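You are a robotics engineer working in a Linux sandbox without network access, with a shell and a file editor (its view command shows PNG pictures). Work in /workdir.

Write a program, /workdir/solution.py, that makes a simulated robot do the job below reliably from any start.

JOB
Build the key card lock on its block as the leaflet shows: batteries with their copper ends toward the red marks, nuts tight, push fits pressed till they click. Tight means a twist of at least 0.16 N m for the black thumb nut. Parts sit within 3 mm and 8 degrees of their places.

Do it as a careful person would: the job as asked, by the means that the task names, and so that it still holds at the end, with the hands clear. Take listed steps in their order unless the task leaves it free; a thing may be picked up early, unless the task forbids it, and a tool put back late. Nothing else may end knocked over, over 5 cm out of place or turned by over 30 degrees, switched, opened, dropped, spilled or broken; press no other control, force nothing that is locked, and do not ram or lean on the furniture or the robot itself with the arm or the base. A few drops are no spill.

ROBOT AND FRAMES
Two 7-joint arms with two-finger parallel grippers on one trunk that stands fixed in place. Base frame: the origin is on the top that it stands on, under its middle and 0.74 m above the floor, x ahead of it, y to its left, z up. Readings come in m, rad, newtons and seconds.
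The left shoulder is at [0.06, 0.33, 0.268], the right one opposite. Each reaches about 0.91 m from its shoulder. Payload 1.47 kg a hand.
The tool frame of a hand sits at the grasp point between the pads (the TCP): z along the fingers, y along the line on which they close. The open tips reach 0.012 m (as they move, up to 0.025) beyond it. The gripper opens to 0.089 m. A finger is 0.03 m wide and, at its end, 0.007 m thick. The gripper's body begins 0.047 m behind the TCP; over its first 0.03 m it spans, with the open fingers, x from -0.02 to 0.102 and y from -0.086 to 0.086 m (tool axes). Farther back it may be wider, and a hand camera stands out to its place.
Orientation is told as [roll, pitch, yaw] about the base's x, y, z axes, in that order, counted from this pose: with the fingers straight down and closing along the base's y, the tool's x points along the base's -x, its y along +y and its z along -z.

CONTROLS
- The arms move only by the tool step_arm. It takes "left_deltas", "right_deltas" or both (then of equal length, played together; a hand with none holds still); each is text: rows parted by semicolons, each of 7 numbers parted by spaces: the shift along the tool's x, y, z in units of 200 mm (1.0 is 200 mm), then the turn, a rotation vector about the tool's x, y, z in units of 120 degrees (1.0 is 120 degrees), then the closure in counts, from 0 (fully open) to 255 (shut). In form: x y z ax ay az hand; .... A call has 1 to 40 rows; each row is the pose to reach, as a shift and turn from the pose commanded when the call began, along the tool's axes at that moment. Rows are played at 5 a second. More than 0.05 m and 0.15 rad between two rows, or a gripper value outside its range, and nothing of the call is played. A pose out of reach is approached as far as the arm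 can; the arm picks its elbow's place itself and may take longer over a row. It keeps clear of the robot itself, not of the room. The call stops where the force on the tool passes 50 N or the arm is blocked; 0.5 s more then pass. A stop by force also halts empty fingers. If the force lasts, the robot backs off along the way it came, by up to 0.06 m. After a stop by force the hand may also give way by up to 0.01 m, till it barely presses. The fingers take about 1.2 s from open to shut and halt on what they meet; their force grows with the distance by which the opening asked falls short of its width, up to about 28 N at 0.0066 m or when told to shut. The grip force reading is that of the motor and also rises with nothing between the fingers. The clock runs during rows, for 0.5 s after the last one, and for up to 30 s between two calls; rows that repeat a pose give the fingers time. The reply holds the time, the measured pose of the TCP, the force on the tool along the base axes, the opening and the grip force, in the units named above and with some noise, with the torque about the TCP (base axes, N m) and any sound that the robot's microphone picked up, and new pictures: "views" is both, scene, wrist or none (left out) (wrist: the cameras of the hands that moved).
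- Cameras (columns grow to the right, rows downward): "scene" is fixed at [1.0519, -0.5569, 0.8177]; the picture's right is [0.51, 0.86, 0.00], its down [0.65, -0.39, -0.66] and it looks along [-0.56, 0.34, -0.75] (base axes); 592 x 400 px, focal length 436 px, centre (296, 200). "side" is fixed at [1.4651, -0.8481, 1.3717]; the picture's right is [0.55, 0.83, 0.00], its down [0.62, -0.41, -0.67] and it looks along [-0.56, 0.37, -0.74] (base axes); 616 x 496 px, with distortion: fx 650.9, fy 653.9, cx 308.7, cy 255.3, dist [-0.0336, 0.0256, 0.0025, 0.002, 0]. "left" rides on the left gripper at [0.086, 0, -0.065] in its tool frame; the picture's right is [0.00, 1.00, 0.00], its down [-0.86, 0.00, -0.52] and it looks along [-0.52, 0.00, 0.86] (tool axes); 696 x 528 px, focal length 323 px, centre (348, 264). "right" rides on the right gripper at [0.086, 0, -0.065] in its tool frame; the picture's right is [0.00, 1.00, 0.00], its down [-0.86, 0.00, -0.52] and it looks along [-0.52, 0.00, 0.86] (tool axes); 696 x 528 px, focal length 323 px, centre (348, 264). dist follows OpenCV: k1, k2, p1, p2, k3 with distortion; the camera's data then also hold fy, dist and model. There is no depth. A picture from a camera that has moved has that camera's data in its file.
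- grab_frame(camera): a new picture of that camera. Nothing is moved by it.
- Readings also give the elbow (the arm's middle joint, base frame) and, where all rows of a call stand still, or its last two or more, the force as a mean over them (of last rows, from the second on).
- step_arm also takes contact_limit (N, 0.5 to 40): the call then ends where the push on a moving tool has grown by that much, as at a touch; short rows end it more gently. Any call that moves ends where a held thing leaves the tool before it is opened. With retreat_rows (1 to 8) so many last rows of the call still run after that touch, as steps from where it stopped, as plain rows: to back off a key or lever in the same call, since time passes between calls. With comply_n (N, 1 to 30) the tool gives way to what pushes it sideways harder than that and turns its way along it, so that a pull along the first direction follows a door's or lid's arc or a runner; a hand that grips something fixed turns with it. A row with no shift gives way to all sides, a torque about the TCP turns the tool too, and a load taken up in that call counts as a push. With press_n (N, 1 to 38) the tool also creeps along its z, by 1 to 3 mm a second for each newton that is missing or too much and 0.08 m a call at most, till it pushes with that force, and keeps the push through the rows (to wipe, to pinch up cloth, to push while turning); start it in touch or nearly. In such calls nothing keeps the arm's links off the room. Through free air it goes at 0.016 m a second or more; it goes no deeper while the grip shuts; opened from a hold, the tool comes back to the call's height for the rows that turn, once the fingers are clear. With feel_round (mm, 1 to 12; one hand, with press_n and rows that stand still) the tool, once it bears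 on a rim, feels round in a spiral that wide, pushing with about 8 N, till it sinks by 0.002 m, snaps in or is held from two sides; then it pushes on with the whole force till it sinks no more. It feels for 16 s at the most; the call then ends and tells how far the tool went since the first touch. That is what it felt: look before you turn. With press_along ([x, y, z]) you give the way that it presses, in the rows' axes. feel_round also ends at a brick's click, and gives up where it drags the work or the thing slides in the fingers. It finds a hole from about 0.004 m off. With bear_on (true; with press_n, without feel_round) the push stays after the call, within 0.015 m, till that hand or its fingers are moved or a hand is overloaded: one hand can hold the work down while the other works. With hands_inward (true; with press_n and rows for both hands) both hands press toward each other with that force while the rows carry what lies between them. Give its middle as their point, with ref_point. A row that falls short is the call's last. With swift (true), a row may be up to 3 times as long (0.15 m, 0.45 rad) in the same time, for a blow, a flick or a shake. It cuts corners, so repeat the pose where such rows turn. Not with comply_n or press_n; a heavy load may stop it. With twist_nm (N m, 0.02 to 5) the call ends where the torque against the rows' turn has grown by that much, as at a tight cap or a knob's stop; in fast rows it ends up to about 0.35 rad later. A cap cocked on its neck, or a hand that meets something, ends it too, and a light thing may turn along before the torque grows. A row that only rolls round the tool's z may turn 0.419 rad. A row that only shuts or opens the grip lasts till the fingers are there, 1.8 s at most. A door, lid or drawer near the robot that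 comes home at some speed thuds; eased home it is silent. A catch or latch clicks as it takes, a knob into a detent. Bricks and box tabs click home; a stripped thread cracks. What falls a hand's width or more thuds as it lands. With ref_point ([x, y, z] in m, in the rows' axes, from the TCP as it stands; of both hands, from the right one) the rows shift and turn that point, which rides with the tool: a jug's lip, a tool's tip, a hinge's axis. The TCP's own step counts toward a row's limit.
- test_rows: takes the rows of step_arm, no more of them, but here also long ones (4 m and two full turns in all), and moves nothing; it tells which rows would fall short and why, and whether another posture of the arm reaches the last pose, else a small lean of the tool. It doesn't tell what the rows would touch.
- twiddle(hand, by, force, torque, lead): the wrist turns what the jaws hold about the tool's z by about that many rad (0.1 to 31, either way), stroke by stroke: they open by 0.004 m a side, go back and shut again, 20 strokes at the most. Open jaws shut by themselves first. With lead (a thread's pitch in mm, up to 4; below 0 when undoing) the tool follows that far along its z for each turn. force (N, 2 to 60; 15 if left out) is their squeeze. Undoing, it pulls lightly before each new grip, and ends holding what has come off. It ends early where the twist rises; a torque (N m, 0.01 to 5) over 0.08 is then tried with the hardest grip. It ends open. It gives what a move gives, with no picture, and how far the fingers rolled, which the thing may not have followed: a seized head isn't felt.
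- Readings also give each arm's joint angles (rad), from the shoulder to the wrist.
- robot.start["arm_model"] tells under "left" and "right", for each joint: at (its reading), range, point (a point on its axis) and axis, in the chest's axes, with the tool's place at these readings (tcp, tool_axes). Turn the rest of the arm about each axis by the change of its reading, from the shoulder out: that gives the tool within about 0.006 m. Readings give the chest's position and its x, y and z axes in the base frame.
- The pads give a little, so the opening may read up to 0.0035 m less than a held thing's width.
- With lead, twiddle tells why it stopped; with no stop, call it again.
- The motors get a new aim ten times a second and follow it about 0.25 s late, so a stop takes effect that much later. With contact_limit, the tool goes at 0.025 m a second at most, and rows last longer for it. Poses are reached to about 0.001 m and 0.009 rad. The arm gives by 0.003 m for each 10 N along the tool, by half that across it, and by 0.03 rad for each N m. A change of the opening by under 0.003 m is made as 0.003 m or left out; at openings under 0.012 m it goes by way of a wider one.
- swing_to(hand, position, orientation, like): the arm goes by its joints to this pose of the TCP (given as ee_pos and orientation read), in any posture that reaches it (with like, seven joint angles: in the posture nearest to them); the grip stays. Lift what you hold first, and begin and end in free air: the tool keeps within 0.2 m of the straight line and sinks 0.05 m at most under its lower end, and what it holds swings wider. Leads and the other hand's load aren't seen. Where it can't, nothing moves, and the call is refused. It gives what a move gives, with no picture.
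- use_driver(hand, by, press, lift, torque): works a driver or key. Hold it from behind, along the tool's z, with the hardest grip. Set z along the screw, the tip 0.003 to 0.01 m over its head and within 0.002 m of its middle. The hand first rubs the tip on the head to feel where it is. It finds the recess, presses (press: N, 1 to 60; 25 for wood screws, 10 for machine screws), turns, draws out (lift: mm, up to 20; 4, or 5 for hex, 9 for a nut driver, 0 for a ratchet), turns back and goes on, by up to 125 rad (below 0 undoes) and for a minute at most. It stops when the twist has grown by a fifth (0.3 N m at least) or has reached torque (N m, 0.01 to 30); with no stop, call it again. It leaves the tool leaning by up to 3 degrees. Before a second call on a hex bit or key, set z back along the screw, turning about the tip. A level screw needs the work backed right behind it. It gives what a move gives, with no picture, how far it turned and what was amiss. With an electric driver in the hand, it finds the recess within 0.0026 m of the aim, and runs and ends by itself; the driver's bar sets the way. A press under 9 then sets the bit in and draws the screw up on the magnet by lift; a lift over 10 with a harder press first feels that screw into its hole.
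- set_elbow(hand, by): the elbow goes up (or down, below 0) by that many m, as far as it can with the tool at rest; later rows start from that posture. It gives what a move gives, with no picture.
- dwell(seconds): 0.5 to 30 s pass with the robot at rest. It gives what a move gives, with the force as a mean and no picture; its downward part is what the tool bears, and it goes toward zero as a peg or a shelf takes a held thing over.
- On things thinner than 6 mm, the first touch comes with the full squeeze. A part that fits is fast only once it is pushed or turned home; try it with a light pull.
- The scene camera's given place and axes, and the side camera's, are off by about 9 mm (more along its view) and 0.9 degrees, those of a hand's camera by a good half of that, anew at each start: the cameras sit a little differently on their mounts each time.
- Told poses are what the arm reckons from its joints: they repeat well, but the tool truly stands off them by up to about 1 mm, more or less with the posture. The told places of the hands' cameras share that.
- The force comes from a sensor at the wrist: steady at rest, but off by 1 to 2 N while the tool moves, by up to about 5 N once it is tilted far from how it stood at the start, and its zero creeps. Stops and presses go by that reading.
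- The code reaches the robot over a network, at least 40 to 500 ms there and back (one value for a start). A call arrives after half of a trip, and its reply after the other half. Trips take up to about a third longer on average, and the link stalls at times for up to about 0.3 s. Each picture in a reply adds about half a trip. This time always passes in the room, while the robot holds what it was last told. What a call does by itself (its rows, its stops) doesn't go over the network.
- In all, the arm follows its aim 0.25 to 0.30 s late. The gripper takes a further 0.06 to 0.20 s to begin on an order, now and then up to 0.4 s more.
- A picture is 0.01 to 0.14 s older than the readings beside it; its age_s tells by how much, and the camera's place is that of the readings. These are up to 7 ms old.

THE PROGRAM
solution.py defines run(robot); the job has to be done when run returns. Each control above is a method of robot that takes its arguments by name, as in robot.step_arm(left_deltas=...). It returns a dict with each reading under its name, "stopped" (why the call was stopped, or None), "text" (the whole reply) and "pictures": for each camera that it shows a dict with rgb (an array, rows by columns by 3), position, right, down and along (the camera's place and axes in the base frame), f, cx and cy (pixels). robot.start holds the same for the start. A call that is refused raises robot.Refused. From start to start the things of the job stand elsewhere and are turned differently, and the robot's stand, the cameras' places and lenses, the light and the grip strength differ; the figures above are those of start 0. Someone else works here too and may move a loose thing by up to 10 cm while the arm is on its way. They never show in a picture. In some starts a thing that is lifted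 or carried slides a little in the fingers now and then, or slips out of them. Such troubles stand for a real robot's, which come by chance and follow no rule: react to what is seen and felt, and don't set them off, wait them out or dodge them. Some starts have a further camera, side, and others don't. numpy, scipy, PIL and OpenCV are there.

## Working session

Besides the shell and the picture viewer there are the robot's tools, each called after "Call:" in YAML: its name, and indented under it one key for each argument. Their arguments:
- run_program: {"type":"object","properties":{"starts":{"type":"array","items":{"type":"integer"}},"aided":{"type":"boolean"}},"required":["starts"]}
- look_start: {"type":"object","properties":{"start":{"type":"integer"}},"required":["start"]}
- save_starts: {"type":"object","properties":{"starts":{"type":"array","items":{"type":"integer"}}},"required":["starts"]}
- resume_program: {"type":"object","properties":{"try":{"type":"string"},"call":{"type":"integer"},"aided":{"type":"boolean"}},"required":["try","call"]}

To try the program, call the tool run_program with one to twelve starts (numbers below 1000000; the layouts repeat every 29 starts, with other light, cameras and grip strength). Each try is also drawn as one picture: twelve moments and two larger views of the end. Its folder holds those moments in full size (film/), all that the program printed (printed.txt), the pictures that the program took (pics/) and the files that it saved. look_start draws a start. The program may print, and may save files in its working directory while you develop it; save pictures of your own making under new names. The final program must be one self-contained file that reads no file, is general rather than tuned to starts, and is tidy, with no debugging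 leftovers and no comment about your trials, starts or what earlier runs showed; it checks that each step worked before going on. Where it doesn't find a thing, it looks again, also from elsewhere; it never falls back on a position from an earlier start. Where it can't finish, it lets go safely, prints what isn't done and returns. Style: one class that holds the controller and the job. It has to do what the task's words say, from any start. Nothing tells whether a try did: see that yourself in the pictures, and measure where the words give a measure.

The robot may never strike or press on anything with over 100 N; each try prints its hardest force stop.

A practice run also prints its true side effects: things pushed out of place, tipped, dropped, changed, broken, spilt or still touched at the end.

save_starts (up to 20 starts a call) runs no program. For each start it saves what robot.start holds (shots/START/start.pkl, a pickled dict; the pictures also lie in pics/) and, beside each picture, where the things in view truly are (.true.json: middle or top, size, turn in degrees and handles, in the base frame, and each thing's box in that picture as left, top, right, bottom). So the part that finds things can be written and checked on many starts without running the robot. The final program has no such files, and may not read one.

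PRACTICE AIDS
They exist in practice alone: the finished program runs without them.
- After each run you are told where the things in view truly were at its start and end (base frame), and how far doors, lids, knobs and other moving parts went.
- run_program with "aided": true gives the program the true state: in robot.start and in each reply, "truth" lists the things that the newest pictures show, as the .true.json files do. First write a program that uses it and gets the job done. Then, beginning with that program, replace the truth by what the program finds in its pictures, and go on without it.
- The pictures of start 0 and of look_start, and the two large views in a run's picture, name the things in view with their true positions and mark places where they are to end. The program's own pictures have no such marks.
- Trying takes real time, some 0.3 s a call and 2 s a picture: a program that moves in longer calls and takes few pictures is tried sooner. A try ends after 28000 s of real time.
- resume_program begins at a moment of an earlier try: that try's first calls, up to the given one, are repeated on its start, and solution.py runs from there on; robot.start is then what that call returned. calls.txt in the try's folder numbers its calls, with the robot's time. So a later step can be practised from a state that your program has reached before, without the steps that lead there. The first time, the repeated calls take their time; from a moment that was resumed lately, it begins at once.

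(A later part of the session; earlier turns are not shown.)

View /tmp/m.png

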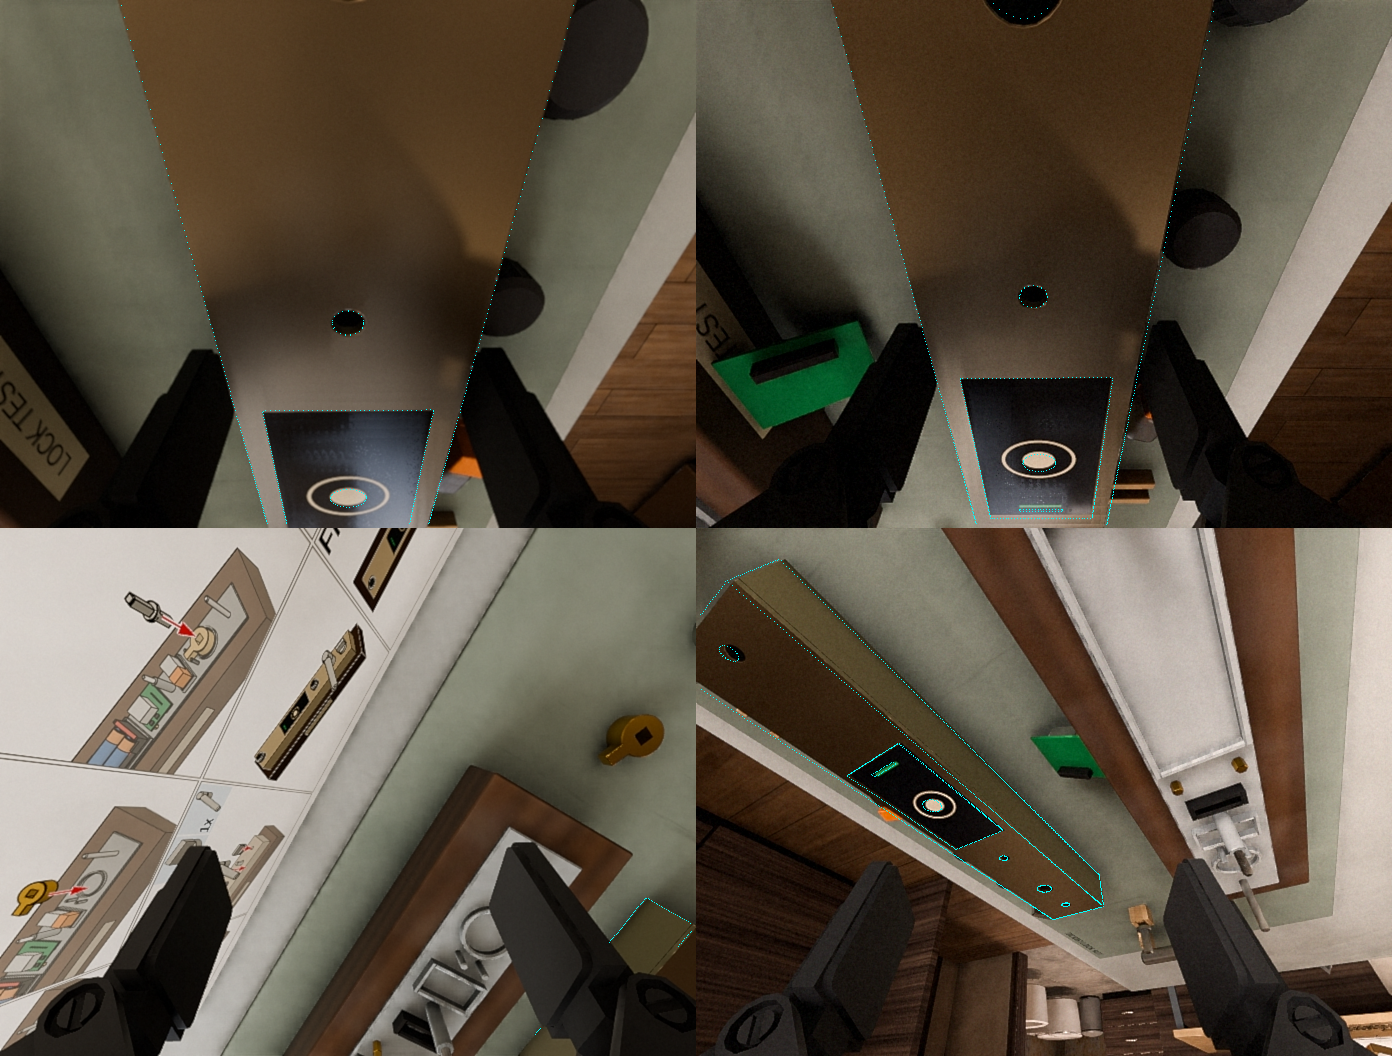

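```bash
cd /workdir; ls; wc -l dev/s*.py solution.py
```

```text
dev
pics
runs
shots
solution.py
start0
tmp
   221 dev/s1_geo.py
   256 dev/s2_kit.py
   214 dev/s3_vision.py
   165 dev/s3b_find.py
   139 dev/s3c_askew.py
   143 dev/s4_arm.py
   854 dev/s5_job.py
     4 dev/s6_run.py
    11 dev/sheet.py
  1992 dev/sol.py
  1996 solution.py
  5995 total
```

```bash
cd /workdir; cat dev/s2_kit.py
```

```text
# ---------------------------------------------------------------- the kit and the gripper

MAT = (-0.395, 0.395), (-0.235, 0.085)
MAT_TOP = 0.008
BOTH = (-1, 1)
GOLDEN_ANGLE = 137.5 * DEG
STUDS = (-149.1, 39)
PITCH = 0.8 * MM
THREAD = 6 * 2 * np.pi
DROOP = pose((0, -2.5 * MM, 0.8 * MM), (6 * DEG, 0, 0))

BLOCK = make_shape([
    box(-179.4, 179.4, -47.35, 47.35, 0, 39.9, 'wood', 0.3), box(-157.8, 157.8, -25, 25, 39.9, 43.2, 'plate', 0.6),
    *rim(-140.2, -14.3, 23.6, 3.5, 43.2, 47, 'plate', 0.5), *rim(16.2, 27.85, 15.2, 2.7, 43.2, 50.05, 'black', 2),
    *rim(46.2, 67.85, 18.9, 2.5, 43.2, 47.5, 'plate'), cylinder(2, 99, 0, 16.3, 43.2, 46.7, 'plate'),
    *[cylinder(2, -2, 16 * side, 2.7, 43.2, 49.9, 'brass') for side in BOTH],
    *[cylinder(2, 78.6, 7.15 * side, 1.9, 43.2, 54.8, 'plate') for side in BOTH],
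    *[cylinder(2, x, 0, 4.4, 43.2, 71, 'plate') for x in STUDS],
    *[cylinder(2, x, 0, 2.35, 71, 84.5, 'steel') for x in STUDS], cylinder(2, 138, 0, 2.95, 43.2, 82.4, 'steel')])

SHAPES = {
    'holder': make_shape([
        box(-59.3, 59.3, -19.5, 19.5, 0, 3.7, 'black'), box(-2, 2, -19.5, 19.5, 0, 15.1, 'black'),
        box(-59.3, 59.3, -0.9, 0.9, 0, 10, 'black'), box(54.7, 59.3, -19.5, 19.5, 15.1, 15.4, 'red'),
        *[box(54.7 * end, 59.3 * end, -19.5, 19.5, 0, 15.1, 'black') for end in BOTH],
        *[box(x0, x1, 17.2 * side, 19.5 * side, 0, 10.3, 'black') for side in BOTH
          for x0, x1 in ((-59.3, -41), (-16.4, 16.4), (41, 59.3))],
        *[box(x - dx, x + dx, 9.05 * side - dy, 9.05 * side + dy, 3.7, top, paint) for side in BOTH
          for x in (-16.1, 41) for dx, dy, top, paint in ((8, 4.35, 3.75, 'red'), (4, 1, 3.8, 'white'),
                                                          (1, 4, 3.8, 'white'))],
        *[box(x - 3.5, x + 3.5, 8.05 * side, 10.05 * side, 3.7, 3.8, 'white') for side in BOTH
          for x in (-43.2, 13.9)]]),
    'battery': make_shape([
        cylinder(0, 0, 7.1, 6.85, -24.8, 10, 'blue'), cylinder(0, 0, 7.1, 6.85, 10, 22.3, 'copper'),
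        cylinder(0, 0, 7.1, 6.7, 22.3, 23.05, 'blue', 0.3), cylinder(0, 0, 7.1, 2.5, 23.05, 24.8, 'steel', 0)]),
    'reader': make_shape([
        box(-17.9, 17.9, -20.9, 20.9, 8.2, 9.8, 'green'), box(-14.9, 4.6, -10.85, 10.85, 9.8, 20.6, 'steel'),
        box(8.5, 13.5, -12, 12, 2, 8.2, 'black', 0),
        *[box(x - 2.5, x + 2.5, 14 * side, 18 * side, 9.8, 11, 'black') for side in BOTH for x in (-10.6, -1.6)]]),
    'motor': make_shape([
        box(-7.9, 7.9, -16, 16, 0, 3.2, 'orange'), box(-7.95, 7.95, -16, -4.1, 3.2, 17.5, 'orange'),
        box(-7, 7, -4.1, 15, 3.2, 14.8, 'steel', 0.2)]),
    'follower': make_shape([
        cylinder(2, 0, 0, 12.8, 0, 13, 'brass'), box(-23.8, -11.5, -3.85, 3.85, 5, 13, 'brass', 2),
        box(-4.1, 4.1, -4.1, 4.1, -0.02, 13.02, 'hole', 0.5)]),
    'spindle': make_shape([box(-4, 4, -4, 4, 0, 50.1, 'steel'), cylinder(2, 0, 0, 8.3, 22.4, 26.1, 'steel')]),
    'cover': make_shape([
        box(-161.9, 161.9, -28.85, 28.85, 0, 34.1, 'bronze'), box(-79.9, 9.8, -21.8, 21.8, 34, 34.5, 'black'),
        cylinder(2, -35, 0, 5.85, 34, 34.55, 'white'), box(-73, -70.8, -9, 9, 34, 34.55, 'green'),
        *[cylinder(2, x, 0, radius, 34, 34.12, 'black')
          for x, radius in zip((*STUDS, 99, 138), (3.3, 3.3, 6.5, 3.9))]]),
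    'nut': make_shape([cylinder(2, 0, 0, 11.15, 0, 11.4, 'grey'), cylinder(2, 0, 0, 10.2, 11.4, 12.7, 'grey'),
                       cylinder(2, 0, 0, 9.1, 12.7, 13.9, 'grey')]),
    'turn': make_shape([cylinder(2, 0, 0, 12.85, 0, 8.9, 'steel'),
                        box(-12.55, 12.55, -3.25, 3.25, 8.9, 22.5, 'steel')]),
    'lever': make_shape([cylinder(2, 0, 0, 11.9, 0, 19, 'steel'), cylinder(2, 0, 0, 10, 19, 42.3, 'steel'),
                         cylinder(1, 0, 33, 9, -107.2, 0, 'steel')]),
}

# the wooden rests on which some parts lie ready, in the frames of these parts
RESTS = {
    'battery': make_shape([box(15 * end, 23 * end, 7.8 * side, 10.7 * side, 0, 3, 'pine', 0.1)
                           for end in BOTH for side in BOTH]),
    'reader': make_shape([box(x - 3, x + 3, -15, 15, 0, 8, 'pine', 0.1) for x in (-14.3, 3.7)]),
    'spindle': make_shape([box(-10.7, 10.7, -10.7, 10.7, 0, 18, 'pine')]),
    'lever': make_shape([box(-15, 15, -99, -87, 0, 24, 'pine', 0.1)]),
}
ON_RESTS = {name: make_shape(SHAPES[name].solids + rest.solids) for name, rest in RESTS.items()}


def without_rests(scene, name):
    return [(shape, frame) for shape, frame in scene if shape is not RESTS.get(name)]


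# the room behind the block that is left to the leaflet on its stand, in the block's frame
LEAFLET = make_shape([box(-420, 420, 100 + 0.56 * z, 440, z - 8, z + 22, 'white') for z in range(0, 270, 30)], 25 * MM)
COLUMN = make_shape([cylinder(2, 0, 0, 70, 0, 330, 'white')], 15 * MM)


def make_grip(closing, *bounds, spin=None, cost=0):
    """The pads meet the faces of a box that lie across the closing axis; they may be spun about a round axis."""
    low, high = np.sort(np.reshape(bounds, (3, 2))).T * MM
    half = (high - low) / 2 * (1 - np.eye(3)[closing])
    patch = np.stack(np.meshgrid(*(np.linspace(-size, size, 7 if size else 1) for size in half)), -1).reshape(-1, 3)
    return SimpleNamespace(centre=(low + high) / 2, width=(high - low)[closing], closing=np.eye(3)[closing],
                           patch=patch, spin=None if spin is None else np.eye(3)[spin], cost=cost)


def make_kind(seats, floor, entry, entered, grips, spare, button=None, alike=(2, 1), sprung=0, slack=9, lean=61):
    """How a kind of part goes on.

    The fingertips stay above floor. The part can first meet its seat when it is entry above it, and it has found
    its way in once it is less than entered above it. The spare grips only serve to right a part or to free it.
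    A push fit is pressed at its button, and springs may hold it up by sprung till then. alike is an axis and the
    number of turns about it after which the part is the same. To let go of it, the fingers open by slack.
    At the seat, the tool slants by less than lean."""
    return SimpleNamespace(
        seats=[pose(np.array(seat) * MM) for seat in seats], grips=grips, spare=spare, floor=floor * MM,
        entry=entry * MM, entered=entered * MM, button=button and np.array(button) * MM,
        alike=[rot(np.eye(3)[alike[0]] * 2 * np.pi * k / alike[1]) for k in range(alike[1])],
        yaws=alike[1] if alike[0] == 2 else 1, sprung=sprung * MM, slack=slack * MM, lean=lean * DEG)


# in the order of the leaflet
KINDS = {
    'holder': make_kind(
        [(-77, 0, 43.2)], floor=5, entry=4, entered=2.4, button=(0, 0, 15.1),
        grips=[make_grip(1, -12, 12, -19.6, 19.6, 7, 15)],
        spare=[make_grip(0, -2, 2, -12, 12, 12, 15, cost=2), make_grip(2, -2, 2, -17, 17, 0, 15.1),
               make_grip(1, -12, 12, -19.6, 19.6, 0, 6),
               *(make_grip(1, 44 * end, 58 * end, -19.6, 19.6, 7, 15) for end in BOTH)]),
    'battery': make_kind(
        [(-77 + x, y, 47) for y in (-9.05, 9.05) for x in (-28.4, 28.4)], floor=-3, entry=12, entered=8.5,
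        button=(0, 0, 13.6), alike=(0, 24), sprung=7.5, slack=5,
        grips=[make_grip(1, -7, 7, -6.9, 6.9, 7, 7, spin=0)],
        spare=[make_grip(0, -24.8, 24.8, -1.5, 1.5, 5.5, 8.5)]),
    'reader': make_kind(
        [(11, 0, 42)], floor=3.8, entry=8, entered=6.7, button=(0, 0, 20.6),
        grips=[make_grip(1, 4, 18, -20.9, 20.9, 7, 9.8)],
        spare=[make_grip(1, -14, 4, -10.85, 10.85, 14, 20), make_grip(0, -14.9, 4.6, -10, 10, 14, 20),
               make_grip(1, -18, -4, -20.9, 20.9, 8, 10)]),
    'motor': make_kind(
        [(57, 0, 43.2)], floor=6, entry=5, entered=1.9, button=(0, -9, 17.5),
        grips=[make_grip(1, -7, 7, -16, 16, 9, 15)],
        spare=[make_grip(1, -7, 7, -16, 16, 0, 8), make_grip(0, -7.95, 7.95, -15, -3, 2, 16)]),
    'follower': make_kind(
        [(99, 0, 43.2)], floor=4.5, entry=7, entered=1,
        grips=[make_grip(1, 0, 0, -12.9, 12.9, 6, 13)],
        spare=[make_grip(1, 0, 0, -12.9, 12.9, 1, 12, spin=2), make_grip(2, -10, 10, -10, 10, 0, 13),
               make_grip(0, -23.8, 12.9, -2, 2, 6, 12, cost=1)]),
    'spindle': make_kind(
        [(99, 0, 43.2)], floor=15, entry=14, entered=4, alike=(2, 4), lean=76,
        grips=[make_grip(axis, -4, 4, -4, 4, 32, 50) for axis in (0, 1)],
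        spare=[make_grip(1, 0, 0, -8.3, 8.3, 22.4, 26.1, spin=2), make_grip(2, -3, 3, -3, 3, 0, 50.5, cost=4)]),
    'cover': make_kind(
        [(0, 0, 40)], floor=8, entry=55, entered=1.2,
        grips=[make_grip(1, -12, 12, -29, 29, 14, 32)],
        spare=[make_grip(1, -12, 12, -29, 29, 2, 20), make_grip(2, -12, 12, -29, 29, 0, 34),
               *(make_grip(1, x - 12, x + 12, -29, 29, 14, 32, cost=abs(x) / 20) for x in (-60, -25, 25, 60))]),
    'nut': make_kind(
        [(x, 0, 74) for x in STUDS], floor=3.5, entry=11, entered=6.5, alike=(2, 12), lean=1,
        grips=[make_grip(1, 0, 0, -10.9, 10.9, 5, 11.5, spin=2)],
        spare=[make_grip(1, 0, 0, -10.9, 10.9, 0, 6, spin=2), make_grip(2, -8, 8, -8, 8, 0, 13.9)]),
    'turn': make_kind(
        [(138, 0, 74.5)], floor=10.5, entry=9, entered=5, button=(0, 0, 22.5), alike=(2, 2),
        grips=[make_grip(1, -12, 12, -4, 4, 13, 23)],
        spare=[make_grip(0, -12.8, 12.8, -2, 2, 3, 20)]),
    'lever': make_kind(
        [(99, 0, 74.5)], floor=6, entry=20, entered=8, button=(0, 0, 42.3), lean=91,
        grips=[make_grip(0, -8.8, 8.8, -41, -17, 33, 33, spin=1),
               make_grip(0, -8.8, 8.8, -72, -48, 33, 33, spin=1, cost=3)],
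        spare=[make_grip(1, 0, 0, -11.9, 11.9, 2, 14)]),
}
EASIEST_SEEN_FIRST = 'cover', 'holder', 'lever', 'battery', 'reader', 'motor', 'follower', 'nut', 'turn', 'spindle'


def margin(block, points):
    """How far these points lie inside the mat's edge."""
    return ((MAT - apply(inv(block), points)[..., :2, None]) * BOTH).min((-2, -1))


def heights(block, points):
    """How high these points are above the mat or, beside it, above the table."""
    return points[:, 2] - MAT_TOP * (block is None or margin(block, points) > -MM)


def ground_gap(shape, frame):
    return apply(frame, shape.outline)[:, 2].min() - MAT_TOP


def on_mat(shape, frame):
    return raised(frame, -ground_gap(shape, frame))


def lie(name, up):
    """The pose in which a part rests on the bare mat with this direction of its own upward."""
    turned = pose(turn=Rotation.align_vectors([(0, 0, 1)], [up])[0].as_matrix()) @ pose(-SHAPES[name].centre)
    return on_mat(SHAPES[name], turned)


# how parts can lie when they are off their rests or have fallen over, the most upright first
UPWARD = {
    'holder': [(0, 0, 1), (0, 1, 0), (0, -1, 0), (0, 0, -1)],
    'reader': [(0.23, 0, 0.97), (0.97, 0, -0.25), (0, 0, -1)],
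    'motor': [(0, 0, 1), (1, 0, 0), (-1, 0, 0), (0, -0.14, -1)],
    'follower': [(0, 0, 1), (-1, 0, 0), (0, 0, -1)],
    'spindle': [(0, 0, 1), (1, 0, 0)],
    'cover': [(0, 0, 1), (0, 1, 0), (0, -1, 0), (0, 0, -1)],
    'nut': [(0, 0, 1), (1, 0, 0), (0, 0, -1)],
    'turn': [(0, 0, 1), (0, 0.82, -0.58)],
    'lever': [(0, 0.24, 0.97), (1, 0.02, 0), (-1, 0.02, 0), (0, 0, -1)],
}
LIES = {name: [lie(name, up) for up in UPWARD.get(name, [(0, 0, 1)])] for name in KINDS}


def settled(name, frame):
    """A part's pose, turned about its middle into the nearest of the ways in which it can lie."""
    ups = [frame[:3, :3] @ alike @ rest[2, :3] for rest in LIES[name] for alike in KINDS[name].alike]
    turn = Rotation.align_vectors([(0, 0, 1)], [max(ups, key=lambda up: up[2])])[0].as_matrix()
    middle = apply(frame, SHAPES[name].centre)
    return pose(middle, turn) @ pose(-middle) @ frame


def rolled_flat(frame):
    """The pose of a spindle once the fingers, if it lies, have rolled it on its collar till a flat is up."""
    return frame @ flat(0, 0, 0, np.arctan2(frame[2, 1], frame[2, 0]) * (abs(frame[2, 2]) < 0.7))


def toppling(name, rest, up):
    """Poses between a way to lie and another upward direction, from which a part topples into that way to lie."""
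    cos, axis = up @ rest[2, :3], np.cross(rest[2, :3], up)
    turns = [angle * axis / np.linalg.norm(axis) for angle in (15, 25, 35, 45) if abs(cos) < 0.75]
    for turn in turns + [np.array([0, angle, 0]) for angle in (60, -60, 75, -75) if cos <= -0.75]:
        frame = lie(name, rot(turn * DEG) @ rest[2, :3])
        points, axis = apply(frame, SHAPES[name].outline), frame[:3, :3] @ turn / np.linalg.norm(turn)
        if points[points[:, 2].argmin()] @ np.cross(axis, (0, 0, 1)) < -MM:
            yield frame


def better_lies(name, frame, near_side):
    """Poses in which to set down a part so that it comes to lie more upright than it does, the best first.

    A fallen lever is rolled instead, till that side is up which the hand can get at on the block."""
    up = frame[2, :3]
    if name == 'lever':
        ways = [(near_side, 0.02, 0), (0, 0, -1)] * bool(max(up[2], up[0] * near_side) < 0.9)
        return [lie(name, way) for way in ways if up @ way < 0.9]
    return [halt for rest in LIES[name] if rest[2, 2] > up[2] + 0.02 for halt in (rest, *toppling(name, rest, up))]


def yaws_alike(name, frame):
    """In how many turns about the vertical a part that lies so looks the same."""
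    return KINDS[name].yaws if abs(frame[2, 2]) > 0.99 else 1


FULL_OPENING = 0.0888
CAMERA = pose((0.086, 0, -0.065), np.array([[0, -0.855, -0.518], [1, 0, 0], [0, -0.518, 0.855]]))


def tip_reach(opening):
    """How far the fingertips, which swing on links, stand beyond the tool's point at this opening."""
    return np.sqrt(0.055 ** 2 - (opening / 2 - 0.009) ** 2) - 0.0296


@lru_cache(maxsize=None)
def gripper_shape(opening_mm):
    y, tip = opening_mm / 2, tip_reach(opening_mm * MM) / MM
    solids = [box(-29, 30, -53, 53, -150, -45, 'white'), box(72, 108, -16, 16, -97, -62, 'black')]
    for s in BOTH:
        solids += [box(-15, 15, s * y, s * (y + 7), tip - 38, tip, 'black'),
                   box(-9, 9, s * (y + 7), s * (y + 12.5), tip - 40, tip - 9, 'black'),
                   box(-15, 15, s * y, s * (y + 22), tip - 70, tip - 36, 'black'),
                   box(-9, 9, s * y, s * (y + 50), tip - 80, tip - 54, 'black')]
    return make_shape(solids, 5 * MM)
```

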